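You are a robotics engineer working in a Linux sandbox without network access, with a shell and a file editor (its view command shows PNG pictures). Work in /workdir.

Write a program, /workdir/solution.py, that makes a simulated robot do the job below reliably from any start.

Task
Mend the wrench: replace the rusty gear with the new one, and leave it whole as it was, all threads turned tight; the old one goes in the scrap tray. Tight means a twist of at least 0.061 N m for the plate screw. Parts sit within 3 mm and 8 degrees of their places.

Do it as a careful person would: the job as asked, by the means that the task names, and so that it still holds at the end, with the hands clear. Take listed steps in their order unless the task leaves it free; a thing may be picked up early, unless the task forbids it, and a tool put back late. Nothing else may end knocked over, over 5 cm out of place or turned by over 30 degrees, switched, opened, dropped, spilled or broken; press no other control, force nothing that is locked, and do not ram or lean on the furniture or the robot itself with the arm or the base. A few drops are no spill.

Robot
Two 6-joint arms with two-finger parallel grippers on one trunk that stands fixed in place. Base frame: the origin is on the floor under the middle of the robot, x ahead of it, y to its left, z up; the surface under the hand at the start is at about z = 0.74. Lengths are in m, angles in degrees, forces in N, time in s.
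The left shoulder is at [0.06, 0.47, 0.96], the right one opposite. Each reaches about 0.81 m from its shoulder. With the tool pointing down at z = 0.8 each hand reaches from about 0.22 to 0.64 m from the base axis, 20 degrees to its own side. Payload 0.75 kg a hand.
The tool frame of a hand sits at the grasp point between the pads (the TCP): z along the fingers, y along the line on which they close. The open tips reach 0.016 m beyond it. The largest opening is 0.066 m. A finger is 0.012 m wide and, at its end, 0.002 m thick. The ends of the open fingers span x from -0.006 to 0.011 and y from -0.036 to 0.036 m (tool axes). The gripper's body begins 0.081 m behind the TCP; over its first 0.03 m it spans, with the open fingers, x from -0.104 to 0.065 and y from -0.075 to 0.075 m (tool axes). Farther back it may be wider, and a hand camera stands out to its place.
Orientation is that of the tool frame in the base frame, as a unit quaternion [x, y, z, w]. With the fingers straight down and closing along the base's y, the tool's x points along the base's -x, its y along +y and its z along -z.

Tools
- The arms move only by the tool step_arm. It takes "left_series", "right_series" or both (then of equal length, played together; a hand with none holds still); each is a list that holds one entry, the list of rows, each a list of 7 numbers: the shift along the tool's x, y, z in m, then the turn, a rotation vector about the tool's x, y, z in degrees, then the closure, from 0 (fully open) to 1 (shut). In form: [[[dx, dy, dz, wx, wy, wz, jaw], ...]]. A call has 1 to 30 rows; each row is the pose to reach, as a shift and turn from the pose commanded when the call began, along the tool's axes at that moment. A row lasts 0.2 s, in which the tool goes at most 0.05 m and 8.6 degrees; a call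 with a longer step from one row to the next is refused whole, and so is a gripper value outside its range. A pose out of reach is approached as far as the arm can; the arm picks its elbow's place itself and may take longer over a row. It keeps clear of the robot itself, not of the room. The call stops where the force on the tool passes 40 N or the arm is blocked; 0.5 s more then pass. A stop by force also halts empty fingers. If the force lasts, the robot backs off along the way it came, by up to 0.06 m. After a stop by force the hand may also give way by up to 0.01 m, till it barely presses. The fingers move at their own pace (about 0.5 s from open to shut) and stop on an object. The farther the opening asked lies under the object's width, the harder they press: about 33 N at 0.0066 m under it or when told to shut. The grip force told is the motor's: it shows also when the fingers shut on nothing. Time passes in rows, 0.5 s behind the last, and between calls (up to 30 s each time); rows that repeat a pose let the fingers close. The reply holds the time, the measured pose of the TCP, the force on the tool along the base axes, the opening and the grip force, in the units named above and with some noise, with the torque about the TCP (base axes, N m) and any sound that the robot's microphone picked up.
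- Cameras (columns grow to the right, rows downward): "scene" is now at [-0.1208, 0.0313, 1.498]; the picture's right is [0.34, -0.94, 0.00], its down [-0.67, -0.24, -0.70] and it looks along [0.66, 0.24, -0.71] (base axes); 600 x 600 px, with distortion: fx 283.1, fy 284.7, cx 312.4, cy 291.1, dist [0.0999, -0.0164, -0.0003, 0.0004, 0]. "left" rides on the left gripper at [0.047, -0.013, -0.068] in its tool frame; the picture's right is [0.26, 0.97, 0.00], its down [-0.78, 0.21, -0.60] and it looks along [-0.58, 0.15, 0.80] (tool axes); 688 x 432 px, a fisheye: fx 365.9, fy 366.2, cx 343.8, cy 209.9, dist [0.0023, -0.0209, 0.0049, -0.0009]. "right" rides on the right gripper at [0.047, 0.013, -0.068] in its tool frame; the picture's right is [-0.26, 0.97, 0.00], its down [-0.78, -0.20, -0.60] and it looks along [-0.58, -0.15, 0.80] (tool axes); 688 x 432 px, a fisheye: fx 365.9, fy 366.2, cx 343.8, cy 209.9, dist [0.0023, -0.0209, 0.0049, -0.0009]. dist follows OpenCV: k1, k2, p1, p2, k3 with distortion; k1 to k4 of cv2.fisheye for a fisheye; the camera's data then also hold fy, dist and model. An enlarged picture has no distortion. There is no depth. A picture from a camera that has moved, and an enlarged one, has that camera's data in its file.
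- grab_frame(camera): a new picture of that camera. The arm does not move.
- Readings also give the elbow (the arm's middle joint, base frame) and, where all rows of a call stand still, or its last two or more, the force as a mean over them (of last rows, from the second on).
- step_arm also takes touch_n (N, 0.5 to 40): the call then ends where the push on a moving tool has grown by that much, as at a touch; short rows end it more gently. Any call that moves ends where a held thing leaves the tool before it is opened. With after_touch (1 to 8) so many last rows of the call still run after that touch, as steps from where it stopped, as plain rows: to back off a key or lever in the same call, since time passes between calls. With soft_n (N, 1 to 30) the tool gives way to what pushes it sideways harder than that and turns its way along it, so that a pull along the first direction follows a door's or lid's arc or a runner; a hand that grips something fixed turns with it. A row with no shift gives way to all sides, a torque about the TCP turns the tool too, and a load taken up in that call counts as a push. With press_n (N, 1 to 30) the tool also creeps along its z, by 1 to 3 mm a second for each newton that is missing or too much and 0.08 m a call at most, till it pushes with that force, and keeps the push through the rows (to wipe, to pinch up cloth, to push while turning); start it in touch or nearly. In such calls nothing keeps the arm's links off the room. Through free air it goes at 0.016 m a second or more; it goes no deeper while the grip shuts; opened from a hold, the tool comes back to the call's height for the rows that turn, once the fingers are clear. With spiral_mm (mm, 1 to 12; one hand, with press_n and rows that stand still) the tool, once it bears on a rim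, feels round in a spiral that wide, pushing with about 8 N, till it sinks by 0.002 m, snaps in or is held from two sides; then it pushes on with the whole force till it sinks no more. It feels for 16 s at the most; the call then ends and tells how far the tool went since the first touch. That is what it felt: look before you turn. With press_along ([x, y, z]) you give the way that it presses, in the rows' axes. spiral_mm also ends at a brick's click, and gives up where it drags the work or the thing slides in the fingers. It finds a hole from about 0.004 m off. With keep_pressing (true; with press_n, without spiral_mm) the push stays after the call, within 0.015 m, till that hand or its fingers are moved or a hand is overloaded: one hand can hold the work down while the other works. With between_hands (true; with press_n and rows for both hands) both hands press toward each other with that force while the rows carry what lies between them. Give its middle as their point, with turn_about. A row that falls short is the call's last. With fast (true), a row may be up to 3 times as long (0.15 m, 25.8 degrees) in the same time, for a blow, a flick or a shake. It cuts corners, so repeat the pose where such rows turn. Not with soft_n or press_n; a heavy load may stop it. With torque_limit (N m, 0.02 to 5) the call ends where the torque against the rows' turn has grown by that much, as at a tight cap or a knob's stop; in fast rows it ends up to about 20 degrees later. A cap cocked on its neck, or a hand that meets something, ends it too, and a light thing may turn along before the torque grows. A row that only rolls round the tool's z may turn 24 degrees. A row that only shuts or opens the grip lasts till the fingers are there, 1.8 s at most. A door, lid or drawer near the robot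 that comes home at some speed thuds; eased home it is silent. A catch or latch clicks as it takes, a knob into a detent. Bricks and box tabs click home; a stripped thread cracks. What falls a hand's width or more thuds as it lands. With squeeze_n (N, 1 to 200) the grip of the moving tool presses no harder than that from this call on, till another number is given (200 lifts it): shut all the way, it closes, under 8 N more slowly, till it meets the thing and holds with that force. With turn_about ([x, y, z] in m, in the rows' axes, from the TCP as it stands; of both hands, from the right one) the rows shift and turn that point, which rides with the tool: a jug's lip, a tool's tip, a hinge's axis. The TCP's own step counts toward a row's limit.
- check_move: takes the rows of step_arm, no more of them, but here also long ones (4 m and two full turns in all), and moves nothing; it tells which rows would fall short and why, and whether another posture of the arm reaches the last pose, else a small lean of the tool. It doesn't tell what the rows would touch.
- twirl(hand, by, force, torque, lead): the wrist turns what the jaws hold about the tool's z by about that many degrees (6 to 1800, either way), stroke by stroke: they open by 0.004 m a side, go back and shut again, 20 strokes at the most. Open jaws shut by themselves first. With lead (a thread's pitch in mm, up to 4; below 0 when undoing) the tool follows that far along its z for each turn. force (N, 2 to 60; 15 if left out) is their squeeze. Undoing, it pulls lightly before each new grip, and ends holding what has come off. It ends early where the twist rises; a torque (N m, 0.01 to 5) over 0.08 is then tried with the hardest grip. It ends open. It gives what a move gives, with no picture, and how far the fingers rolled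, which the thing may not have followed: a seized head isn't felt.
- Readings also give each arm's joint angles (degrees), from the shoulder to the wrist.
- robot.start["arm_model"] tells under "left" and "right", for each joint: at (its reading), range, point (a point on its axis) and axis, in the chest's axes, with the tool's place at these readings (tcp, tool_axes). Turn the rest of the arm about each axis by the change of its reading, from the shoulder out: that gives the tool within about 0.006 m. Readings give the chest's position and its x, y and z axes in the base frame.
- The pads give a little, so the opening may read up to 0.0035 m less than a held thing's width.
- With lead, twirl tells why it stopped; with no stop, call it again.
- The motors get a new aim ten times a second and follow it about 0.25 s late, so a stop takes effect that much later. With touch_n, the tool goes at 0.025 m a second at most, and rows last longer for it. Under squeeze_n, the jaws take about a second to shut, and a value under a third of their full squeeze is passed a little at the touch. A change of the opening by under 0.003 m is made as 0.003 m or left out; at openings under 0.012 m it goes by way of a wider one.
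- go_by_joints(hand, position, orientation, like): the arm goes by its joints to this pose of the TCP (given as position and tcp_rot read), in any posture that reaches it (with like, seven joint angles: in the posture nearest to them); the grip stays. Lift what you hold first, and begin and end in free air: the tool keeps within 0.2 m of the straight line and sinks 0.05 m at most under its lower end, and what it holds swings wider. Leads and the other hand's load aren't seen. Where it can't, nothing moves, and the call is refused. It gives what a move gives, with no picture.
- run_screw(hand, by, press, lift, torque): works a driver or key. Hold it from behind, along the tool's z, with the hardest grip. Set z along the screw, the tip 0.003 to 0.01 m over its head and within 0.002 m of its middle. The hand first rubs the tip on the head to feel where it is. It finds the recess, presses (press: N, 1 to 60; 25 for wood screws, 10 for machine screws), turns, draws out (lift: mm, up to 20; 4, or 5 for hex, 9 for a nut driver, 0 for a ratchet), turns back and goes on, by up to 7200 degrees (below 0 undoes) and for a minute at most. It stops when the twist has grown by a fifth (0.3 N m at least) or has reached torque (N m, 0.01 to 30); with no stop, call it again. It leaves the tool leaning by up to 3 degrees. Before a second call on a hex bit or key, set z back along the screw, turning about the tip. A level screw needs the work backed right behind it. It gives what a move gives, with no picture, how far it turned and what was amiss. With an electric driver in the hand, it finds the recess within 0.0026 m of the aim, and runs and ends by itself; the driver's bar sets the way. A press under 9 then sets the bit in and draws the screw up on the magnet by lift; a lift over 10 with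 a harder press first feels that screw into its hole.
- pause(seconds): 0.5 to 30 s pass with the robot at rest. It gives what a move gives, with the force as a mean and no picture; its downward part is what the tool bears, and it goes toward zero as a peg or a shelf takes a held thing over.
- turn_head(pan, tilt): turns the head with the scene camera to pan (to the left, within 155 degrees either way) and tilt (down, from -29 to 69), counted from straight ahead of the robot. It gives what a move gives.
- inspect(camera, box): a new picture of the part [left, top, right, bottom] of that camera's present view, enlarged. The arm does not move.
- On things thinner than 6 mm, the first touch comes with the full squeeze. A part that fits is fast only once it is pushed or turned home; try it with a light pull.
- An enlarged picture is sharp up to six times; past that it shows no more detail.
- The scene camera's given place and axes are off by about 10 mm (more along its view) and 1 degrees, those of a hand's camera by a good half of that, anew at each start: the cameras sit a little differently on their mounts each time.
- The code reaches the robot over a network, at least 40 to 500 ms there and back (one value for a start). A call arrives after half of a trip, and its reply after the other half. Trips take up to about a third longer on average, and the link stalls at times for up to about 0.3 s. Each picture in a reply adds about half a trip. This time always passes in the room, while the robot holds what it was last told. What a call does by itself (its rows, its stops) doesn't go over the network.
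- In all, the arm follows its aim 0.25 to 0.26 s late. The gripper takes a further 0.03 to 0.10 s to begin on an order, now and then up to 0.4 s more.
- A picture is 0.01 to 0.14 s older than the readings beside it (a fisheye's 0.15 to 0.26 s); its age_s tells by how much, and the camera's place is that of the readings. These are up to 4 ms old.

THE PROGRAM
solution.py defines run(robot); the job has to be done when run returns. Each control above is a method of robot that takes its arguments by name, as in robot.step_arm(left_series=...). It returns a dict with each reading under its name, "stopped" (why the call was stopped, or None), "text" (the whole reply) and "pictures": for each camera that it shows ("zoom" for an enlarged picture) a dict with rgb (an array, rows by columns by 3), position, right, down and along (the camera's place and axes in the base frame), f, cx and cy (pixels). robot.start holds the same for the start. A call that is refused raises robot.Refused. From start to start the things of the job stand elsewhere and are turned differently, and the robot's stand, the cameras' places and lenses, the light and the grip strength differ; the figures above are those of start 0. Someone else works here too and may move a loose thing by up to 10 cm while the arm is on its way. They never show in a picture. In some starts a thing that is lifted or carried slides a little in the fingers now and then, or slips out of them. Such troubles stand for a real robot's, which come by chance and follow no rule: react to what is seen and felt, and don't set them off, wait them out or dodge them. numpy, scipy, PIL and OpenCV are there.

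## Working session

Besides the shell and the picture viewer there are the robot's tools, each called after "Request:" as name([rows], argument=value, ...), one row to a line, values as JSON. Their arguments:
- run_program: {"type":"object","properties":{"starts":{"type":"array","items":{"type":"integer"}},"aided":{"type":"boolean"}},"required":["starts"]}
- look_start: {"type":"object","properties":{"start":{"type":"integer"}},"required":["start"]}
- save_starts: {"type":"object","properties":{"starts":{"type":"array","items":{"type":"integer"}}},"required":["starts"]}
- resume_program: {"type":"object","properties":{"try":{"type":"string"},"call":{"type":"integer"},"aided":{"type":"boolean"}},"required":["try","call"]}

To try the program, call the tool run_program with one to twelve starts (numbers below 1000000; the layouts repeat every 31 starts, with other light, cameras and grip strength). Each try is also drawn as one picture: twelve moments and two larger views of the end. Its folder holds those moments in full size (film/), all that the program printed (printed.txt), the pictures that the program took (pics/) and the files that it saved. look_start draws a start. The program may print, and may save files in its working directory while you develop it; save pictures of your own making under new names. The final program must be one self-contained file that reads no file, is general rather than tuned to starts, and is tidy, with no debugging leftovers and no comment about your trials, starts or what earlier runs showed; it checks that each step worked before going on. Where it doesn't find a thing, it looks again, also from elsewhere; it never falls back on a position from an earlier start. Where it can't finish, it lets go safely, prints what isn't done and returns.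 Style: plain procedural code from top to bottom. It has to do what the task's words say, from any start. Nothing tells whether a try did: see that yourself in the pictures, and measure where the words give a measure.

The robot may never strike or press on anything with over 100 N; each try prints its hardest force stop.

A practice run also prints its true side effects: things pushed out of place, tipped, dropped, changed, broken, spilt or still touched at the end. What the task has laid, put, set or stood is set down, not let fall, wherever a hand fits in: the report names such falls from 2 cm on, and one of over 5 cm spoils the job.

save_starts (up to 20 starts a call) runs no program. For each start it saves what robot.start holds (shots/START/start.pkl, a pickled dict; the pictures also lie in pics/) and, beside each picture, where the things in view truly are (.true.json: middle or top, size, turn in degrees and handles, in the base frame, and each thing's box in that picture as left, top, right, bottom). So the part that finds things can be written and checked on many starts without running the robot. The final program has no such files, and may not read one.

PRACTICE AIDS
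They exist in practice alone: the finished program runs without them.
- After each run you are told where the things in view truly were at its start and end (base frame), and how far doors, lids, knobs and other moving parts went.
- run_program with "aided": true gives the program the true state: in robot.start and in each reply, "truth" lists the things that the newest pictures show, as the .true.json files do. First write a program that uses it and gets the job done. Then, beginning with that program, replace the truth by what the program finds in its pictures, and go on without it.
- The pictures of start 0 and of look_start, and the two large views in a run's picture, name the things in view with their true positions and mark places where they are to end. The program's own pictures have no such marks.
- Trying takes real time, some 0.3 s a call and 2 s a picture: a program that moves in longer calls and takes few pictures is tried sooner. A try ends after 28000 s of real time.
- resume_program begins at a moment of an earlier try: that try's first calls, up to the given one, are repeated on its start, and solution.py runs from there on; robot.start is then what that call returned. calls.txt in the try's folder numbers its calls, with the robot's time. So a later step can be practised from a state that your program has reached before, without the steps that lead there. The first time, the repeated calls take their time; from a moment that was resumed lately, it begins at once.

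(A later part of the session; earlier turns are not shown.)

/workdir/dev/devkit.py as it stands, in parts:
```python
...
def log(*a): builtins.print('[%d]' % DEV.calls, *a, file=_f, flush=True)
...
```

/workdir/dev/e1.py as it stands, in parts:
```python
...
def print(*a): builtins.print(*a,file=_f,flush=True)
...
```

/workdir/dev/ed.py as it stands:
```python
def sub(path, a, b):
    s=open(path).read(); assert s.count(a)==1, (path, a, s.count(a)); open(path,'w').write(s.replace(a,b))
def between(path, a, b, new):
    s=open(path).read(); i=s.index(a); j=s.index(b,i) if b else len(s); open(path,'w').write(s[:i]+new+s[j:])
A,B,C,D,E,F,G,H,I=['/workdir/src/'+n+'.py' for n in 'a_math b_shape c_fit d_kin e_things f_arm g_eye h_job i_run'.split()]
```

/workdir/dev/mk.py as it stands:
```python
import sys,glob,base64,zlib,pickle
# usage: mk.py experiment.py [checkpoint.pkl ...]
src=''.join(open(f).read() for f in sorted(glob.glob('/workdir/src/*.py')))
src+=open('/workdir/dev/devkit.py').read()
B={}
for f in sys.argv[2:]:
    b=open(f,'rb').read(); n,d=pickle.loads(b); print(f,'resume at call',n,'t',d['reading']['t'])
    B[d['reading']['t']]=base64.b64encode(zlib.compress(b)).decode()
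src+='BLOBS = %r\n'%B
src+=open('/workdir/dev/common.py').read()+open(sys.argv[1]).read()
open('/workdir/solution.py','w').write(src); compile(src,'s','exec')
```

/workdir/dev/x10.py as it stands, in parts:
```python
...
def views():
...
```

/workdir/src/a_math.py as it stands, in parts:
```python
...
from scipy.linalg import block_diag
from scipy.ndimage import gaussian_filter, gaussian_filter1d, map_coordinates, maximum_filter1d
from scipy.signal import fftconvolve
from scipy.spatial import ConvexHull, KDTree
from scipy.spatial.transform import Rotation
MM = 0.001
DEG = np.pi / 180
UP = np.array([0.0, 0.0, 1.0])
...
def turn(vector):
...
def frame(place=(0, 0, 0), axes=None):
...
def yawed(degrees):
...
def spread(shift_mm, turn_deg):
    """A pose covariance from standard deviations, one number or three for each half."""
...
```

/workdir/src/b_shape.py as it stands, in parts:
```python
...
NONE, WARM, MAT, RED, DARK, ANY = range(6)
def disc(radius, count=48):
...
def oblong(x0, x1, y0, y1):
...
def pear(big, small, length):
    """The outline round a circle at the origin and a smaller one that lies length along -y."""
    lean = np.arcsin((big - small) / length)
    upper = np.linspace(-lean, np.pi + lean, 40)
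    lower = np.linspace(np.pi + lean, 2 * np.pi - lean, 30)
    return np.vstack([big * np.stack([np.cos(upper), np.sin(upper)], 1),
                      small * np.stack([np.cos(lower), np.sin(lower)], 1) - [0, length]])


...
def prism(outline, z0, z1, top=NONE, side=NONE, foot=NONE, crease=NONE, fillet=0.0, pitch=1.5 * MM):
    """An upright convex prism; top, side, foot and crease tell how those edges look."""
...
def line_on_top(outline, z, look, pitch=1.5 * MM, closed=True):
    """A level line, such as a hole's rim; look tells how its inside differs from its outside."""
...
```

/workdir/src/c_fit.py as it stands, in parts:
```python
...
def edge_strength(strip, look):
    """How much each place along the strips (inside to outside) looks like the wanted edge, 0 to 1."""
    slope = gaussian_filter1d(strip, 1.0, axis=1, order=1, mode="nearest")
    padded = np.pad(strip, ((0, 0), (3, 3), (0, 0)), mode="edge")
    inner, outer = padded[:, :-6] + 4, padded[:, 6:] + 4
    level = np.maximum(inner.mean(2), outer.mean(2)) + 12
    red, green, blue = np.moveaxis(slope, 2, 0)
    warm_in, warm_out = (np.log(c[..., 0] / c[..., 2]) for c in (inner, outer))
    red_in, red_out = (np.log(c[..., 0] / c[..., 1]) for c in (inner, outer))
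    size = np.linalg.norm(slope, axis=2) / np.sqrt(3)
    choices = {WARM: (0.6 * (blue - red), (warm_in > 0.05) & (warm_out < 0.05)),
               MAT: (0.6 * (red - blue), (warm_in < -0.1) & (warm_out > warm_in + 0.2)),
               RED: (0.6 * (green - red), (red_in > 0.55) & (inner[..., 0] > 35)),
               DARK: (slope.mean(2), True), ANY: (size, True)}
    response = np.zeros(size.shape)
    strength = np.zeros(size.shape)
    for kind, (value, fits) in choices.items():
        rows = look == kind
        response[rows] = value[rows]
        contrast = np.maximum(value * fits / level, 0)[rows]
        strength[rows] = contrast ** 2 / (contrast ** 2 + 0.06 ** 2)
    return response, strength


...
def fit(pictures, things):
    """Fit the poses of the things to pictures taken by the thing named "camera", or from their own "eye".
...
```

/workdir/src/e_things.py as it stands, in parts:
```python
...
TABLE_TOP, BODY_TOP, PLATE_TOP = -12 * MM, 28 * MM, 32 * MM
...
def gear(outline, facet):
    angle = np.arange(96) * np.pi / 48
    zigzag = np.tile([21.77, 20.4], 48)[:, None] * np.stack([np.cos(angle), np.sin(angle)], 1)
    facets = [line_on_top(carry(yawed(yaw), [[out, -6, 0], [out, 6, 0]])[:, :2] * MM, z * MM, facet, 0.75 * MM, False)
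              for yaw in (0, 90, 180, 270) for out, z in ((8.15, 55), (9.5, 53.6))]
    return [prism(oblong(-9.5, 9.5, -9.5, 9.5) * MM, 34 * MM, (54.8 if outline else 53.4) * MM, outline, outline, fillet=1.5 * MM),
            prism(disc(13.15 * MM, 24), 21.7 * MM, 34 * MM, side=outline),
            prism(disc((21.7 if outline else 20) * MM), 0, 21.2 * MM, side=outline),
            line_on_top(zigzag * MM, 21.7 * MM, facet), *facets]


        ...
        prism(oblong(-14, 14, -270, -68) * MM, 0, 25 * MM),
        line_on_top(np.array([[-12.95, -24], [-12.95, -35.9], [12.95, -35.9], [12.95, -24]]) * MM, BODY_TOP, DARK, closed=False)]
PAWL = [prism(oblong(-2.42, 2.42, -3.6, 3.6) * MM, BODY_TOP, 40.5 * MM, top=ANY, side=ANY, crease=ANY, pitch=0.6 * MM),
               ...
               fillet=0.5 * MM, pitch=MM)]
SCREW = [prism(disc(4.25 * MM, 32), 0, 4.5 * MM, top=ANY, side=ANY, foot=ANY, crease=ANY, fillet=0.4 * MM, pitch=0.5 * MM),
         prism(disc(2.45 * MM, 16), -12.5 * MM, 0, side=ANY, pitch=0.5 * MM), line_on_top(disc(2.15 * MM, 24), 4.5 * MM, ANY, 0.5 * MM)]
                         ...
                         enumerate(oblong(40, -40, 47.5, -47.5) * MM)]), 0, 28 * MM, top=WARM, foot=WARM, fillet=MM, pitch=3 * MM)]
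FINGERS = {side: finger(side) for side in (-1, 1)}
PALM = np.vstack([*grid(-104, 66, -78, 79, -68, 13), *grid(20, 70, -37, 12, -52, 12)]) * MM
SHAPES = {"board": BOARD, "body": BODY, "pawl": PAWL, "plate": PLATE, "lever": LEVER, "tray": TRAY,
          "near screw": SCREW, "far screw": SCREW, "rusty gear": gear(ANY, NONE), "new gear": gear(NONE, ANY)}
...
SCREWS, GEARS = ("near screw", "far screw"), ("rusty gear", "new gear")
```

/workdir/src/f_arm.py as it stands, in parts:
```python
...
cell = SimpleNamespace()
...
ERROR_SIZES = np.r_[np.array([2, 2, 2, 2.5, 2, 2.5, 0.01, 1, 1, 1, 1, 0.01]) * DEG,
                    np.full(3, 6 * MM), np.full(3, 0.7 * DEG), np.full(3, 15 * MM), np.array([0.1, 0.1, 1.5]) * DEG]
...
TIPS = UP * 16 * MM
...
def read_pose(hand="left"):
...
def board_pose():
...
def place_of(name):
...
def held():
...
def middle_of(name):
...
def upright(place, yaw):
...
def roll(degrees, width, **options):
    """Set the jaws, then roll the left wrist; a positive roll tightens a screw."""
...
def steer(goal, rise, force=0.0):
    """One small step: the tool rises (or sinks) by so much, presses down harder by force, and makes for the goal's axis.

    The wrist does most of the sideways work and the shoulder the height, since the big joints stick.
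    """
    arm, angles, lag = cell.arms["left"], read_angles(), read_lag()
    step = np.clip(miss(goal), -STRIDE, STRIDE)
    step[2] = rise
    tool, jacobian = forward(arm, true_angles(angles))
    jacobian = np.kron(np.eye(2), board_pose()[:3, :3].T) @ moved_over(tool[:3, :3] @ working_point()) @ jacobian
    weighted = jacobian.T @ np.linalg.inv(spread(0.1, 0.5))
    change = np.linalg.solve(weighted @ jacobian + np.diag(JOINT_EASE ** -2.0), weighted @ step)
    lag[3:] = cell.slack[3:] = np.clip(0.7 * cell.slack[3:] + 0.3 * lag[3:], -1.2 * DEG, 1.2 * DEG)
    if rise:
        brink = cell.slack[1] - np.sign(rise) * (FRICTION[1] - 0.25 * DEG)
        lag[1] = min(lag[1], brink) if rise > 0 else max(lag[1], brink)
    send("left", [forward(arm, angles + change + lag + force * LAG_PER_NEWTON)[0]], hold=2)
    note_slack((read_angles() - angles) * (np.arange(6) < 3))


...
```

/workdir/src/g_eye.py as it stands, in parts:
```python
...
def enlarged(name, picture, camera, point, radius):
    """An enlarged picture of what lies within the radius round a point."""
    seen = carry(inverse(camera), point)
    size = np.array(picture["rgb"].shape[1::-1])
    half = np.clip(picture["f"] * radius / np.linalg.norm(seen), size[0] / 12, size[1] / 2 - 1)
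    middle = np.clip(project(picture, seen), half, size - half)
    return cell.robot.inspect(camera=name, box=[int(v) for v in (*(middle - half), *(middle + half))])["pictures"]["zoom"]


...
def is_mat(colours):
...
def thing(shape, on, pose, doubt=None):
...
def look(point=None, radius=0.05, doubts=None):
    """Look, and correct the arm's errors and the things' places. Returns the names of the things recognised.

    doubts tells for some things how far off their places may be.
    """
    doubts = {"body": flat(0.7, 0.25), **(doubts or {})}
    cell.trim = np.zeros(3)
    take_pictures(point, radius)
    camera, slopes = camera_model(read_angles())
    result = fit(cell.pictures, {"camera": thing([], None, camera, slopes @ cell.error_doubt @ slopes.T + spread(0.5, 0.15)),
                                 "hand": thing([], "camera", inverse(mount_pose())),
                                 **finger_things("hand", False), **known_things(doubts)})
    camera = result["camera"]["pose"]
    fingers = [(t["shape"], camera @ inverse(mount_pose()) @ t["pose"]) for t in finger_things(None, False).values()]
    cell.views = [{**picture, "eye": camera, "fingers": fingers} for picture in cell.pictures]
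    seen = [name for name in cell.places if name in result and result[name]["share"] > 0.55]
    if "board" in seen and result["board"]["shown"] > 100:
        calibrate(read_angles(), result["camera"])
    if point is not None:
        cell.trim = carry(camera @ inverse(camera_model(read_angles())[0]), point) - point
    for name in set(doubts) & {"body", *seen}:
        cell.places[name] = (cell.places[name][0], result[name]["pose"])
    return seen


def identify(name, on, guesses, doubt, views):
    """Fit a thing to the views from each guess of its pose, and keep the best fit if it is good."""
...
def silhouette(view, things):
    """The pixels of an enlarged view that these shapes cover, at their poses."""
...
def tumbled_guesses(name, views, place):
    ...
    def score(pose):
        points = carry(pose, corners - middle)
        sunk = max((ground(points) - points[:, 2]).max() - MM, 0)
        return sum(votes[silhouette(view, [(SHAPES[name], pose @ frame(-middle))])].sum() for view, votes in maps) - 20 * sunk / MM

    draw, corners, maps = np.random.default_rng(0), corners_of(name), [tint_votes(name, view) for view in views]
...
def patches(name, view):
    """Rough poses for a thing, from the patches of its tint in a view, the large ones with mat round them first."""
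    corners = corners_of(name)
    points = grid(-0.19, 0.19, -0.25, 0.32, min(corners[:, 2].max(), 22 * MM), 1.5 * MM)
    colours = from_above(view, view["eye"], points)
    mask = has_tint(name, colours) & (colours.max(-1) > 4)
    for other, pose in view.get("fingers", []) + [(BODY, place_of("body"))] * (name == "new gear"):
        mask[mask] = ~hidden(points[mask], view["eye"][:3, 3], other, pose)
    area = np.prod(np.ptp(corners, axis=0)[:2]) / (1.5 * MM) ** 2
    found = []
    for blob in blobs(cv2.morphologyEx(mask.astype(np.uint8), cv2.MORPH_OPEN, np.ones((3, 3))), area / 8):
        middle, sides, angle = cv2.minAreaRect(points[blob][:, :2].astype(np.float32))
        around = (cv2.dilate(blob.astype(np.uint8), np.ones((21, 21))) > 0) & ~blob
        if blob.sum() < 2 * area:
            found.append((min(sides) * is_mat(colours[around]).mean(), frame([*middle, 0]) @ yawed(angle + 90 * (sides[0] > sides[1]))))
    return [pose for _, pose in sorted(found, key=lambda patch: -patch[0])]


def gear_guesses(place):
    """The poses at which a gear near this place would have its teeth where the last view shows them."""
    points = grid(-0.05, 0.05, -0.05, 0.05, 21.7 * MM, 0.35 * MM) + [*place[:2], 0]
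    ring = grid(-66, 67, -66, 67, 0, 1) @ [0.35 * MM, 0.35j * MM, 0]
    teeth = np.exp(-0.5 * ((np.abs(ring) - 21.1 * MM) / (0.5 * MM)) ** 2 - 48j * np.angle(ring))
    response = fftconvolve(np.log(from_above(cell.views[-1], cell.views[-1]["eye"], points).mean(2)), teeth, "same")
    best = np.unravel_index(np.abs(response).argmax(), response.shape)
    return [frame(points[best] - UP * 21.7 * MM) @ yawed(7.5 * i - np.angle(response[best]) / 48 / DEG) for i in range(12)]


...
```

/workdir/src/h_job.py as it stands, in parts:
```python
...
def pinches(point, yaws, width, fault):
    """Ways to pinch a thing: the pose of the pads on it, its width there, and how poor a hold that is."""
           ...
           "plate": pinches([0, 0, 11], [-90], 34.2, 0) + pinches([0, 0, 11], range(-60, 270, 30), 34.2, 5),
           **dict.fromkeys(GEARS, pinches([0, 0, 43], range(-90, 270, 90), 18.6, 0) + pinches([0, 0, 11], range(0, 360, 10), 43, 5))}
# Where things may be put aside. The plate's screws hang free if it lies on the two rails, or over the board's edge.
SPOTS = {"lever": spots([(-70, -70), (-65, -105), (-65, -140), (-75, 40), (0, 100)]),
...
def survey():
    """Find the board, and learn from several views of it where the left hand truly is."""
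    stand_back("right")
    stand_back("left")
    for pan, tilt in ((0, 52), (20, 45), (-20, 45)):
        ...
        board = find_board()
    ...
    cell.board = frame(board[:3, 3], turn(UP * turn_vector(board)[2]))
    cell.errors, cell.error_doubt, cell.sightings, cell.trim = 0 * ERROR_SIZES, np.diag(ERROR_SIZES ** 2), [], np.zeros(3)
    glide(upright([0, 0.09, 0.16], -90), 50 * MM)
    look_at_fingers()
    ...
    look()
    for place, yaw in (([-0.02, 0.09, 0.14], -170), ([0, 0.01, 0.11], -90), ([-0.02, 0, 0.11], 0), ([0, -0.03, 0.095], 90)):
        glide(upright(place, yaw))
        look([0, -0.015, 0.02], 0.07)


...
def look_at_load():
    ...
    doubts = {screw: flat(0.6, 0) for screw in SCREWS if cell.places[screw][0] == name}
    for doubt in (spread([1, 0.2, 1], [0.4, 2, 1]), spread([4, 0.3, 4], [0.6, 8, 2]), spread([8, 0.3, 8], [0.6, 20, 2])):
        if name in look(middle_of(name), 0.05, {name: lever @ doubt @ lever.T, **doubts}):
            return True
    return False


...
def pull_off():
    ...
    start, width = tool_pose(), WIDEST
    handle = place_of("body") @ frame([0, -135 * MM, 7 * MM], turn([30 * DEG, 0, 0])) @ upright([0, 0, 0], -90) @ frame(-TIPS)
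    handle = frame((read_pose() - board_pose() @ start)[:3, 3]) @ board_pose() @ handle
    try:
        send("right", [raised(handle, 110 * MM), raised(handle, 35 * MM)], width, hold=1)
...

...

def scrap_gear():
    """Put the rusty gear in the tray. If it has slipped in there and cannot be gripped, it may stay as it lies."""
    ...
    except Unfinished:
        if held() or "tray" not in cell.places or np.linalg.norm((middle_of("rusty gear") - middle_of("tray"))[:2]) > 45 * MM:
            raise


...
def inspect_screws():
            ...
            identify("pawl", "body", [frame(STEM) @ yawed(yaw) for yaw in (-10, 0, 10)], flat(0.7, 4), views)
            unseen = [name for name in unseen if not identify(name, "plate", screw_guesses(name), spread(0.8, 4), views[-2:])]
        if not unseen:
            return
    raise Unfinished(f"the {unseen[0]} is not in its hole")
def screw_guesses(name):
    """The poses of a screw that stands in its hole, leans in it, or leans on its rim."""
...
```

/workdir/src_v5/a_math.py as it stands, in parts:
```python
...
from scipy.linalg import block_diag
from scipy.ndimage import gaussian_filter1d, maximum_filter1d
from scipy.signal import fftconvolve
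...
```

```bash
cd /workdir && cp -r src src_v8 && cat > dev/e6.py <<'EOF'
import sys,re; sys.path.insert(0,'/workdir/dev')
from ed import *
sub(A,"from scipy.ndimage import gaussian_filter, gaussian_filter1d, map_coordinates, maximum_filter1d","from scipy.ndimage import gaussian_filter1d, maximum_filter1d")
sub(A,"import ConvexHull, KDTree","import ConvexHull")
sub(C,"    red_in, red_out = (np.log(c[..., 0] / c[..., 1]) for c in (inner, outer))\n","    red_in = np.log(inner[..., 0] / inner[..., 1])\n")
sub(B,"""    upper = np.linspace(-lean, np.pi + lean, 40)
    lower = np.linspace(np.pi + lean, 2 * np.pi - lean, 30)
    return np.vstack([big * np.stack([np.cos(upper), np.sin(upper)], 1),
                      small * np.stack([np.cos(lower), np.sin(lower)], 1) - [0, length]])""",
"""    head = np.linspace(-lean, np.pi + lean, 40)
    tail = np.linspace(np.pi + lean, 2 * np.pi - lean, 30)
    return np.vstack([big * np.stack([np.cos(head), np.sin(head)], 1),
                      small * np.stack([np.cos(tail), np.sin(tail)], 1) - [0, length]])""")
sub(E,"""    return [prism(oblong(-9.5, 9.5, -9.5, 9.5) * MM, 34 * MM, (54.8 if outline else 53.4) * MM, outline, outline, fillet=1.5 * MM),
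""","""    top = 54.8 * MM if outline else 53.4 * MM
    return [prism(oblong(-9.5, 9.5, -9.5, 9.5) * MM, 34 * MM, top, outline, outline, fillet=1.5 * MM),
""")
sub(E,"""        line_on_top(np.array([[-12.95, -24], [-12.95, -35.9], [12.95, -35.9], [12.95, -24]]) * MM, BODY_TOP, DARK, closed=False)]""",
"""        line_on_top(np.roll(oblong(-12.95, 12.95, -35.9, -24), 1, 0) * MM, BODY_TOP, DARK, closed=False)]""")
between(E,"SCREW = [prism","FINGERS =",'''SCREW = [prism(disc(4.25 * MM, 32), 0, 4.5 * MM, ANY, ANY, ANY, ANY, fillet=0.4 * MM, pitch=0.5 * MM),
         prism(disc(2.45 * MM, 16), -12.5 * MM, 0, side=ANY, pitch=0.5 * MM),
         line_on_top(disc(2.15 * MM, 24), 4.5 * MM, ANY, 0.5 * MM)]
TRAY = [prism(disc(10 * MM, 16) + np.repeat(oblong(40, -40, 47.5, -47.5) * MM, 4, 0), 0, 28 * MM,
              top=WARM, foot=WARM, fillet=MM, pitch=3 * MM)]
''')
sub(F,'"""One small step: the tool rises (or sinks) by so much, presses down harder by force, and makes for the goal\'s axis.','"""One small step: the tool rises (or sinks) by so much, presses harder by force, and makes for the goal\'s axis.')
sub(G,"""    return cell.robot.inspect(camera=name, box=[int(v) for v in (*(middle - half), *(middle + half))])["pictures"]["zoom"]""",
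"""    box = [int(v) for v in (*(middle - half), *(middle + half))]
    return cell.robot.inspect(camera=name, box=box)["pictures"]["zoom"]""")
sub(G,"""    result = fit(cell.pictures, {"camera": thing([], None, camera, slopes @ cell.error_doubt @ slopes.T + spread(0.5, 0.15)),
""","""    doubt = slopes @ cell.error_doubt @ slopes.T + spread(0.5, 0.15)
    result = fit(cell.pictures, {"camera": thing([], None, camera, doubt),
""")
sub(G,"""        return sum(votes[silhouette(view, [(SHAPES[name], pose @ frame(-middle))])].sum() for view, votes in maps) - 20 * sunk / MM
""","""        shown = [(SHAPES[name], pose @ frame(-middle))]
        return sum(votes[silhouette(view, shown)].sum() for view, votes in maps) - 20 * sunk / MM
""")
sub(G,"""        if blob.sum() < 2 * area:
            found.append((min(sides) * is_mat(colours[around]).mean(), frame([*middle, 0]) @ yawed(angle + 90 * (sides[0] > sides[1]))))
""","""        if blob.sum() < 2 * area:
            pose = frame([*middle, 0]) @ yawed(angle + 90 * (sides[0] > sides[1]))
            found.append((min(sides) * is_mat(colours[around]).mean(), pose))
""")
sub(G,"""    return [frame(points[best] - UP * 21.7 * MM) @ yawed(7.5 * i - np.angle(response[best]) / 48 / DEG) for i in range(12)]
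""","""    pose = frame(points[best] - UP * 21.7 * MM) @ yawed(-np.angle(response[best]) / 48 / DEG)
    return [pose @ yawed(7.5 * i) for i in range(12)]
""")
sub(H,"""           **dict.fromkeys(GEARS, pinches([0, 0, 43], range(-90, 270, 90), 18.6, 0) + pinches([0, 0, 11], range(0, 360, 10), 43, 5))}""",
"""           **dict.fromkeys(GEARS, pinches([0, 0, 43], range(-90, 270, 90), 18.6, 0)
                           + pinches([0, 0, 11], range(0, 360, 10), 43, 5))}""")
sub(H,"""    cell.errors, cell.error_doubt, cell.sightings, cell.trim = 0 * ERROR_SIZES, np.diag(ERROR_SIZES ** 2), [], np.zeros(3)
""","""    cell.errors, cell.error_doubt = 0 * ERROR_SIZES, np.diag(ERROR_SIZES ** 2)
    cell.sightings, cell.trim = [], np.zeros(3)
""")
sub(H,"""    for place, yaw in (([-0.02, 0.09, 0.14], -170), ([0, 0.01, 0.11], -90), ([-0.02, 0, 0.11], 0), ([0, -0.03, 0.095], 90)):
""","""    for *place, yaw in ((-0.02, 0.09, 0.14, -170), (0, 0.01, 0.11, -90), (-0.02, 0, 0.11, 0), (0, -0.03, 0.095, 90)):
""")
sub(H,"""    for doubt in (spread([1, 0.2, 1], [0.4, 2, 1]), spread([4, 0.3, 4], [0.6, 8, 2]), spread([8, 0.3, 8], [0.6, 20, 2])):
""","""    for doubt in (spread([1, 0.2, 1], [0.4, 2, 1]), spread([4, 0.3, 4], [0.6, 8, 2]),
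                  spread([8, 0.3, 8], [0.6, 20, 2])):
""")
sub(H,"""    handle = place_of("body") @ frame([0, -135 * MM, 7 * MM], turn([30 * DEG, 0, 0])) @ upright([0, 0, 0], -90) @ frame(-TIPS)
    handle = frame((read_pose() - board_pose() @ start)[:3, 3]) @ board_pose() @ handle
""","""    handle = place_of("body") @ frame([0, -135 * MM, 7 * MM], turn([30 * DEG, 0, 0])) @ upright([0, 0, 0], -90)
    handle = frame((read_pose() - board_pose() @ start)[:3, 3]) @ board_pose() @ handle @ frame(-TIPS)
""")
sub(H,"""        if held() or "tray" not in cell.places or np.linalg.norm((middle_of("rusty gear") - middle_of("tray"))[:2]) > 45 * MM:
            raise
""","""        if held() or not in_tray("rusty gear"):
            raise
""")
sub(H,"""def scrap_gear():""","""def in_tray(name):
    return "tray" in cell.places and np.linalg.norm((middle_of(name) - middle_of("tray"))[:2]) < 45 * MM


def scrap_gear():""")
sub(H,"""            unseen = [name for name in unseen if not identify(name, "plate", screw_guesses(name), spread(0.8, 4), views[-2:])]
""","""            unseen = [name for name in unseen
                      if not identify(name, "plate", screw_guesses(name), spread(0.8, 4), views[-2:])]
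""")
EOF
python3 dev/e6.py && python3 dev/lint.py && python3 - <<'EOF'
import glob,numpy as np
def load(d):
    g={}; exec(''.join(open(f).read() for f in sorted(glob.glob(f'/workdir/{d}/*.py'))),g); return g
a,b=load('src'),load('src_v8')
for n in a['SHAPES']:
    print(n, all(np.allclose(p['edges'],q['edges']) for p,q in zip(a['SHAPES'][n],b['SHAPES'][n])))
EOF
cat dev/x20.py; python3 dev/mk.py dev/x20.py
```

```text
unused ['run'] dups []
line_on_top shadows {'look'}
facing_edges shadows {'look'}
edge_strength shadows {'look'}
edge_candidates shadows {'look'}
samples_in_view shadows {'look'}
settle shadows {'miss'}
best_step shadows {'miss'}
poses_after shadows {'thing'}
fit shadows {'thing'}
calibrate shadows {'miss'}
1699 lines
board True
body True
pawl True
plate True
lever True
tray True
near screw True
far screw True
rusty gear True
new gear True
def run(robot): whole(robot)
```

Request:
run_program(starts=[2,1,14,6,10,13], aided=true)

```text
start 2: the program ran to its end; ended at 1491 s after 916 calls; force stops 0; side effects: none; picture: runs/038_start2/film.png
truly, at the start (base frame, m): gear middle [0.368, 0.084, 0.779], turned 55.0 degrees; ratchet cover plate middle [0.465, 0.07, 0.786], turned -90.0 degrees; red reversing lever middle [0.465, 0.05, 0.791], turned -90.0 degrees; rusty gear middle [0.465, 0.088, 0.785], turned -90.0 degrees; scrap tray top [0.54, 0.303, 0.756], turned -90.0 degrees; wrench body middle [0.465, -0.031, 0.766], turned -90.0 degrees; blue work board middle [0.5, 0.018, 0.767], turned -90.0 degrees; yellow t-handle hex key middle [0.52, -0.277, 0.811], turned -90.0 degrees; scrap tray middle [0.54, 0.303, 0.766], turned -90.0 degrees
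truly, at the end (base frame, m): gear middle [0.465, 0.088, 0.785], turned -90.0 degrees; ratchet cover plate middle [0.465, 0.071, 0.786], turned -90.0 degrees; plate screw middle [0.452, 0.039, 0.78], turned 151.0 degrees; plate screw middle [0.476, 0.039, 0.78], turned 131.0 degrees; red reversing lever middle [0.465, 0.051, 0.791], turned -90.0 degrees; rusty gear middle [0.541, 0.304, 0.783], turned 0.0 degrees; scrap tray top [0.54, 0.303, 0.756], turned -90.0 degrees; yellow t-handle hex key middle [0.52, -0.277, 0.811], turned -90.0 degrees; scrap tray middle [0.54, 0.303, 0.766], turned -90.0 degrees

start 1: the program ran to its end; ended at 1531 s after 922 calls; force stops 0; side effects: none; picture: runs/038_start1/film.png
truly, at the start (base frame, m): gear middle [0.458, 0.058, 0.779], turned 154.0 degrees; ratchet cover plate middle [0.365, 0.07, 0.786], turned -90.0 degrees; plate screw middle [0.353, 0.038, 0.78], turned -90.0 degrees; plate screw middle [0.377, 0.038, 0.78], turned -90.0 degrees; red reversing lever middle [0.365, 0.05, 0.791], turned -90.0 degrees; rusty gear middle [0.365, 0.088, 0.785], turned -90.0 degrees; scrap tray top [0.44, 0.303, 0.756], turned -90.0 degrees; wrench body middle [0.365, -0.031, 0.766], turned -90.0 degrees; blue work board middle [0.4, 0.018, 0.767], turned -90.0 degrees; scrap tray middle [0.44, 0.303, 0.766], turned -90.0 degrees; yellow t-handle hex key middle [0.42, -0.277, 0.811], turned -90.0 degrees; wrench leaflet middle [0.74, 0.138, 0.873], turned -96.0 degrees
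truly, at the end (base frame, m): gear middle [0.366, 0.088, 0.785], turned -90.0 degrees; ratchet cover plate middle [0.366, 0.07, 0.786], turned -91.0 degrees; plate screw middle [0.353, 0.038, 0.78], turned 22.0 degrees; plate screw middle [0.377, 0.038, 0.78], turned 21.0 degrees; red reversing lever middle [0.365, 0.05, 0.791], turned -90.0 degrees; rusty gear middle [0.441, 0.302, 0.783], turned 0.0 degrees; scrap tray top [0.441, 0.303, 0.756], turned -90.0 degrees; yellow t-handle hex key middle [0.42, -0.277, 0.811], turned -90.0 degrees; scrap tray middle [0.441, 0.303, 0.766], turned -90.0 degrees

start 14: the program ran to its end; ended at 1637 s after 1106 calls; force stops 0; side effects: none; picture: runs/038_start14/film.png
truly, at the start (base frame, m): gear middle [0.323, 0.143, 0.779], turned 152.0 degrees; ratchet cover plate middle [0.415, 0.07, 0.786], turned -90.0 degrees; plate screw middle [0.403, 0.038, 0.78], turned -90.0 degrees; red reversing lever middle [0.415, 0.05, 0.791], turned -90.0 degrees; rusty gear middle [0.415, 0.088, 0.785], turned -90.0 degrees; scrap tray top [0.479, 0.277, 0.756], turned 90.0 degrees; wrench body middle [0.415, -0.031, 0.766], turned -90.0 degrees; blue work board middle [0.45, 0.018, 0.767], turned -90.0 degrees; yellow t-handle hex key middle [0.47, -0.277, 0.811], turned -90.0 degrees; scrap tray middle [0.479, 0.277, 0.766], turned 90.0 degrees; wrench leaflet middle [0.771, 0.012, 0.873], turned -79.0 degrees
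truly, at the end (base frame, m): gear middle [0.416, 0.088, 0.785], turned -89.0 degrees; ratchet cover plate middle [0.416, 0.07, 0.786], turned -90.0 degrees; plate screw middle [0.403, 0.039, 0.78], turned 128.0 degrees; plate screw middle [0.427, 0.039, 0.78], turned 133.0 degrees; red reversing lever middle [0.416, 0.05, 0.791], turned -89.0 degrees; rusty gear middle [0.48, 0.276, 0.783], turned 0.0 degrees; scrap tray top [0.479, 0.277, 0.756], turned 90.0 degrees; yellow t-handle hex key middle [0.47, -0.277, 0.811], turned -90.0 degrees; scrap tray middle [0.479, 0.277, 0.766], turned 90.0 degrees

start 6: the program ran to its end; ended at 1841 s after 1041 calls; force stops 0; side effects: none; picture: runs/038_start6/film.png
truly, at the start (base frame, m): gear middle [0.543, 0.065, 0.779], turned -179.0 degrees; ratchet cover plate middle [0.465, 0.07, 0.786], turned -90.0 degrees; plate screw middle [0.453, 0.038, 0.78], turned -90.0 degrees; plate screw middle [0.477, 0.038, 0.78], turned -90.0 degrees; red reversing lever middle [0.465, 0.05, 0.791], turned -90.0 degrees; rusty gear middle [0.465, 0.088, 0.785], turned -90.0 degrees; scrap tray top [0.54, 0.303, 0.756], turned -90.0 degrees; wrench body middle [0.465, -0.031, 0.766], turned -90.0 degrees; scrap tray middle [0.54, 0.303, 0.766], turned -90.0 degrees; blue work board middle [0.5, 0.018, 0.767], turned -90.0 degrees; yellow t-handle hex key middle [0.52, -0.277, 0.811], turned -90.0 degrees
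truly, at the end (base frame, m): gear middle [0.465, 0.088, 0.785], turned -90.0 degrees; ratchet cover plate middle [0.465, 0.07, 0.786], turned -90.0 degrees; plate screw middle [0.453, 0.039, 0.78], turned -74.0 degrees; plate screw middle [0.477, 0.039, 0.78], turned 155.0 degrees; red reversing lever middle [0.465, 0.05, 0.791], turned -91.0 degrees; rusty gear middle [0.541, 0.304, 0.783], turned 0.0 degrees; scrap tray top [0.54, 0.303, 0.756], turned -90.0 degrees; yellow t-handle hex key middle [0.52, -0.277, 0.811], turned -90.0 degrees; scrap tray middle [0.54, 0.303, 0.766], turned -90.0 degrees

start 10: the program ran to its end; ended at 1806 s after 1069 calls; force stops 0; side effects: none; picture: runs/038_start10/film.png
truly, at the start (base frame, m): gear middle [0.551, 0.071, 0.779], turned 65.0 degrees; ratchet cover plate middle [0.465, 0.07, 0.786], turned -90.0 degrees; plate screw middle [0.453, 0.038, 0.78], turned -90.0 degrees; red reversing lever middle [0.465, 0.05, 0.791], turned -90.0 degrees; rusty gear middle [0.465, 0.088, 0.785], turned -90.0 degrees; scrap tray top [0.54, 0.303, 0.756], turned -90.0 degrees; scrap tray middle [0.54, 0.303, 0.766], turned -90.0 degrees; wrench body middle [0.465, -0.031, 0.766], turned -90.0 degrees; yellow t-handle hex key middle [0.52, -0.277, 0.811], turned -90.0 degrees; blue work board middle [0.5, 0.018, 0.767], turned -90.0 degrees
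truly, at the end (base frame, m): gear middle [0.465, 0.089, 0.785], turned -90.0 degrees; ratchet cover plate middle [0.465, 0.071, 0.786], turned -91.0 degrees; plate screw middle [0.452, 0.039, 0.78], turned 139.0 degrees; plate screw middle [0.476, 0.039, 0.78], turned -12.0 degrees; red reversing lever middle [0.465, 0.051, 0.791], turned -90.0 degrees; rusty gear middle [0.542, 0.303, 0.783], turned 0.0 degrees; scrap tray top [0.54, 0.304, 0.756], turned -90.0 degrees; yellow t-handle hex key middle [0.52, -0.276, 0.811], turned -90.0 degrees; scrap tray middle [0.54, 0.304, 0.766], turned -90.0 degrees

start 13: the program ran to its end; ended at 1647 s after 1096 calls; force stops 0; side effects: none; picture: runs/038_start13/film.png
truly, at the start (base frame, m): gear middle [0.387, 0.147, 0.779], turned -130.0 degrees; ratchet cover plate middle [0.465, 0.07, 0.786], turned -90.0 degrees; plate screw middle [0.453, 0.038, 0.78], turned -90.0 degrees; plate screw middle [0.477, 0.038, 0.78], turned -90.0 degrees; red reversing lever middle [0.465, 0.05, 0.791], turned -90.0 degrees; rusty gear middle [0.465, 0.088, 0.785], turned -90.0 degrees; scrap tray top [0.54, 0.303, 0.756], turned -90.0 degrees; scrap tray middle [0.54, 0.303, 0.766], turned -90.0 degrees; wrench body middle [0.465, -0.031, 0.766], turned -90.0 degrees; blue work board middle [0.5, 0.018, 0.767], turned -90.0 degrees; yellow t-handle hex key middle [0.52, -0.277, 0.811], turned -90.0 degrees
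truly, at the end (base frame, m): gear middle [0.464, 0.09, 0.785], turned -90.0 degrees; ratchet cover plate middle [0.464, 0.071, 0.786], turned -90.0 degrees; plate screw middle [0.452, 0.04, 0.78], turned 149.0 degrees; plate screw middle [0.476, 0.04, 0.78], turned 180.0 degrees; red reversing lever middle [0.464, 0.051, 0.791], turned -90.0 degrees; rusty gear middle [0.54, 0.303, 0.783], turned 0.0 degrees; scrap tray top [0.54, 0.304, 0.756], turned -90.0 degrees; yellow t-handle hex key middle [0.519, -0.276, 0.811], turned -90.0 degrees; scrap tray middle [0.54, 0.304, 0.766], turned -90.0 degrees
```

```bash
cd /workdir && for s in 2 1 14 6 10 13; do echo "--- $s"; python3 dev/sm.py 038_start$s | sed -E 's/ tray<[^>]*>//g; s/ [A-Za-z]+\?(<[^>]*>)?/?/g'; done
```

```text
--- 2
 =survey t34.0
 [26]take(lever) NEW<-97,-4.0;93%> [44]pull_off() POP [68]park(lever) hand<-2.1,-17,-0.2,0.0> [78]release(lever) =lever t113.1
 [82]take(plate) near<4.0,0.2,-0.2;75%> far<4.1,-1.0,1.0;75%> uuuuuuuuuuuuuuuuuuuuuu. near<8.5,2.3,3.9;68%> far<8.8,-1.8,0.7;74%> NEW<-97,-4.0;95%> [356]park(plate) hand<-2.5,-20,0.3,0.2> [368]release(plate) =plate t615.8
 [372]take(OLD) NEW<-97,-4.0;92%> [400]scrap(OLD) hand<-0.8,-53,0.1,-0.7> [417]release(OLD) =rusty t677.9
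 [420]take(NEW) NEW<-97,-4.0;89%> [433]find_ball(NEW) [457]seat(NEW) hand<-3.0,-54,-0.2,0.8> [483]release(NEW) =gear t777.4
 [491]take(plate) plate<-80,148;82%> [517]seat(plate) hand<-1.7,-22,0.1,-0.3> [540]release(plate) =covered t851.0
 near<8.8,-3.7,2.8;65%> far<8.7,-1.9,1.4;73%> [563]drive_home(near) dX d8 d9 d13 d17 d9 d7 d14 d8 dX dX t27 t20 t21 [688]drive_home(far) d10 d13 d11 d6 d11 d9 d8 d10 dX d STOP[slip] t14 t19 t13 t19 near<4.0,-0.8,-0.0;74%> far<3.8,-0.6,0.5;76%> =tight t1385.2
 [847]take(lever) lever<-69,-72;81%> [874]seat(lever) hand<-2.2,-18,-0.6,0.5> F16 F16 SNAP F17 [906]release(lever) =done t1485.8

--- 1
 =survey t34.2
 [26]take(lever) NEW<93,-30;98%> [44]pull_off() POP [69]park(lever) hand<-1.7,-19,0.2,-0.3> [78]release(lever) =lever t112.7
 [82]take(plate) near<3.9,-2.2,1.7;70%> far<3.8,-0.7,-0.9;77%> uuuuuuuuuuuuuuuuuuuuuuuu. near<8.8,1.2,-1.1;76%> far<8.8,-0.4,2.6;82%>????? NEW<59,-90;93%> [349]park(plate) hand<-1.5,-20,0.1,-0.1> [361]release(plate) =plate t636.6
 [364]take(OLD) NEW<59,-90;92%> [389]scrap(OLD) hand<-0.6,-54,-0.2,-1.1> [407]release(OLD) =rusty t696.1
 [410]take(NEW) NEW<60,-90;86%> [423]find_ball(NEW) [448]seat(NEW) hand<-2.1,-51,-1.4,-1.9> [479]release(NEW) =gear t803.0
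 [487]take(plate) plate<-79,148;89%> [514]seat(plate) hand<-2.2,-22,-0.1,-0.2> [536]release(plate) =covered t876.6
 near<8.9,-0.8,-0.5;74%> far<8.9,-3.3,1.4;80%> [559]drive_home(near) d5 d7 dX d7 d12 d8 d6 d9 d8 dX d STOP[slip] t20 t22 t26 [689]drive_home(far) dX d13 d9 d8 d10 d7 d8 d11 d0 dX d20 dX dX t20 t23 t24 near<4.0,-2.8,3.0;76%> far<4.0,-0.4,0.1;76%> =tight t1427.3
 [854]take(lever) lever<-69,-72;82%> [878]seat(lever) hand<-1.9,-19,-0.8,0.7> F14 F15 F18 F19 SNAP F21 [911]release(lever) =done t1525.6

--- 14
 =survey t31.2
 [26]take(lever) NEW<-92,55;93%> [44]pull_off() POP [66]park(lever) hand<-2.2,-17,-0.2,0.1> [79]release(lever) =lever t104.0
 [83]take(plate) near<4.1,0.0,0.1;71%> far<4.0,-0.4,-0.5;75%> uuuuuuuuuuuuuuuuuuuuuu. near<8.5,1.2,5.3;70%> far<8.7,-0.5,1.0;77%> NEW<-92,55;89%> [341]park(plate) hand<-2.3,-22,0.2,0.1> [356]release(plate) =plate t557.5
 [359]take(OLD) NEW<-92,55;90%> [389]scrap(OLD) hand<-0.5,-54,-0.6,-1.2> [408]release(OLD) =rusty t620.6
 [411]take(NEW) NEW<-92,55;91%> [424]find_ball(NEW) [453]seat(NEW) hand<-1.6,-51,-0.5,-0.2> [480]release(NEW) =gear t718.8
 [488]take(plate) plate<-86,224;91%> [516]seat(plate) hand<-2.0,-22,0.3,0.1> [544]release(plate) =covered t798.1
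 near<8.8,-5.3,2.1;71%> far<8.8,-1.6,-0.1;79%> [568]drive_home(near) d19 d11 d7 d12 d12 d14 d11 d12 d15 d STOP[slip] dX t8 t16 t11 t17 [728]drive_home(far) d14 d17 d7 d16 d13 d7 d7 d13 dX dX t3 t10 t3 t6 t3 t8 t5 t7 near<3.9,-0.7,-0.3;73%> far<3.9,0.2,-0.7;77%> [926]drive_home(far) dX d STOP[slip] t15 t14 t11 t8 t14 t11 t15 t16 near<4.0,-1.2,0.3;72%> far<3.7,-0.2,-1.9;81%> =tight t1546.8
 [1042]take(lever) lever<-71,-70;82%> [1066]seat(lever) hand<-2.2,-17,-0.3,0.2> F15 F17 SNAP F20 [1095]release(lever) =done t1632.5

--- 6
 =survey t38.1
 [26]take(lever) NEW<78,-23;91%> [46]pull_off() POP [69]park(lever) hand<-1.8,-17,-0.3,0.3> [77]release(lever) =lever t122.5
 [81]take(plate) near<4.0,-0.4,0.0;70%> far<4.0,-0.3,0.7;80%> uuuuuuuuuuuuuuuuuuuuuu. near<8.8,-2.1,-1.6;72%> far<8.8,1.2,1.2;77%> NEW<78,-23;90%> [335]park(plate) hand<-1.8,-21,-0.3,-0.6> [346]release(plate) =plate t622.0
 [349]take(OLD) NEW<78,-23;91%> [374]scrap(OLD) hand<-3.3,-55,0.7,0.6> [391]release(OLD) =rusty t685.3
 [394]take(NEW) NEW<78,-23;92%> [407]find_ball(NEW) !take [425]park(NEW) hand<9.8,-52,-12,-12> [441]release(NEW) [444]take(NEW) NEW<1.8,100;92%> [458]find_ball(NEW) [479]seat(NEW) hand<-1.7,-52,0.2,0.5> [502]release(NEW) =gear t861.1
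 [510]take(plate) plate<-80,148;87%> [533]seat(plate) hand<-2.6,-23,0.2,0.1> [559]release(plate) =covered t941.7
? far<9.6,-26,-11;67%> near<11,-25,4.6;85%> [587]stand_up(near) near<8.7,-1.2,-0.0;75%> far<10,-38,-10;72%> [606]stand_up(far) near<8.8,-0.1,-1.6;80%> far<11,-23,-4.5;79%> [626]stand_up(far) near<8.8,-0.5,0.3;76%> far<10,-36,12;74%> [647]stand_up(far) near<8.9,0.1,-0.1;79%> far<8.9,0.4,-0.2;74%> [664]drive_home(near) d7 d10 d7 d7 d6 d9 d7 d12 d11 dX d8 d STOP[slip] dX t21 t20 t14 [814]drive_home(far) d12 d8 d13 d8 d11 d16 d14 d5 d8 d12 dX dX t25 t22 t24 near<4.0,-1.0,0.5;72%> far<3.9,-0.3,0.7;80%> =tight t1730.3
 [974]take(lever) lever<-70,-70;82%> [1002]seat(lever) hand<-1.8,-19,0.0,-0.1> F17 SNAP F20 [1031]release(lever) =done t1834.7

--- 10
 =survey t36.6
 [26]take(lever) NEW<86,-17;93%> [51]pull_off() POP [75]park(lever) hand<-2.0,-17,-0.7,0.3> [84]release(lever) =lever t129.4
 [88]take(plate) near<4.1,-0.5,0.7;61%> far<3.9,-1.1,0.9;61%> uuuuuuuuuuuuuuuuuuuuuuunear<8.9,-3.1,0.8;65%> far<8.8,-3.0,-1.4;68%> NEW<86,-17;98%> [350]park(plate) hand<-1.5,-22,0.0,-0.4> [362]release(plate) =plate t642.5
 [365]take(OLD) NEW<86,-17;95%> [394]scrap(OLD) hand<-1.5,-52,-0.5,-0.5> [413]release(OLD) =rusty t713.4
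 [416]take(NEW) NEW<86,-17;90%> [429]find_ball(NEW) !take [460]park(NEW) hand<7.5,-50,0.1,-14> [476]release(NEW) [479]take(NEW) NEW<1.8,99;88%> [493]find_ball(NEW) [518]seat(NEW) STOP[slip] [521]take(NEW) NEW<-1.7,83;92%> [533]find_ball(NEW) [556]seat(NEW) hand<-1.7,-53,-0.6,0.4> [587]release(NEW) =gear t988.0
 [595]take(plate) plate<-80,148;79%> [619]seat(plate) hand<-2.5,-22,0.0,-0.2> [653]release(plate) =covered t1080.7
 near<8.8,-0.7,-0.8;63%> far<8.5,-4.5,-3.5;70%> [676]drive_home(near) d10 dX d9 d11 d9 d11 d8 d8 dX dX t17 t12 t3 t14 t13 t10 t14 t12 [860]drive_home(far) d10 d8 d9 d9 d9 d12 d9 d11 d13 dX d STOP[slip] t21 t15 t16 near<4.0,-1.7,0.0;62%> far<3.9,-2.0,1.7;64%> =tight t1702.7
 [1006]take(lever) lever<-70,-70;82%> [1031]seat(lever) hand<-1.9,-19,-0.7,0.6> SNAP F15 [1059]release(lever) =done t1800.0

--- 13
 =survey t30.1
 [26]take(lever) NEW<-78,59;97%> [47]pull_off() POP [71]park(lever) hand<-1.8,-17,0.2,-0.3> [85]release(lever) =lever t109.9
 [89]take(plate) near<4.0,-1.4,1.1;63%> far<4.0,-0.8,1.8;72%> uuuuuuuuuuuuuuuuuuuuuu. near<8.8,-5.2,-2.1;64%> far<9.0,1.6,1.7;67%> NEW<-78,59;91%> [350]park(plate) hand<-1.5,-21,-0.2,0.1> [361]release(plate) =plate t556.5
 [364]take(OLD) NEW<-78,59;89%> [392]scrap(OLD) hand<-1.8,-52,0.2,-0.6> [411]release(OLD) =rusty t615.9
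 [414]take(NEW) NEW<-78,59;88%> [427]find_ball(NEW) [449]seat(NEW) hand<-2.0,-54,0.3,0.2> [479]release(NEW) =gear t705.6
 [487]take(plate) plate<-86,224;89%> [512]seat(plate) hand<-1.8,-21,-0.1,-0.0> [538]release(plate) =covered t778.1
 near<10,-16,-31;73%> far<12,-2.2,-28;51%> [562]stand_up(near) near<8.8,-3.4,2.4;68%> far<9.8,-15,-26;66%> [586]stand_up(far) near<8.9,-3.8,1.4;67%> far<8.9,-3.3,1.3;74%> [609]drive_home(near) d10 d8 d13 d8 d12 d12 d8 d11 d12 dX dX t20 t25 t19 [750]drive_home(far) d16 d10 d13 d16 d11 d12 d14 d13 dX d STOP[slip] t11 t17 t15 t12 t14 t12 t15 t12 near<4.0,-1.8,0.7;62%> far<3.9,-1.6,1.3;76%> [930]drive_home(far) dX d STOP[slip] t14 t14 t15 t13 t13 t18 near<4.0,-1.3,0.1;65%> far<3.9,-1.2,1.3;71%> =tight t1547.3
 [1024]take(lever) lever<-70,-70;84%> [1052]seat(lever) hand<-1.3,-17,0.8,-0.9> F15 F17 F19 SNAP F21 [1086]release(lever) =done t1642.4
```

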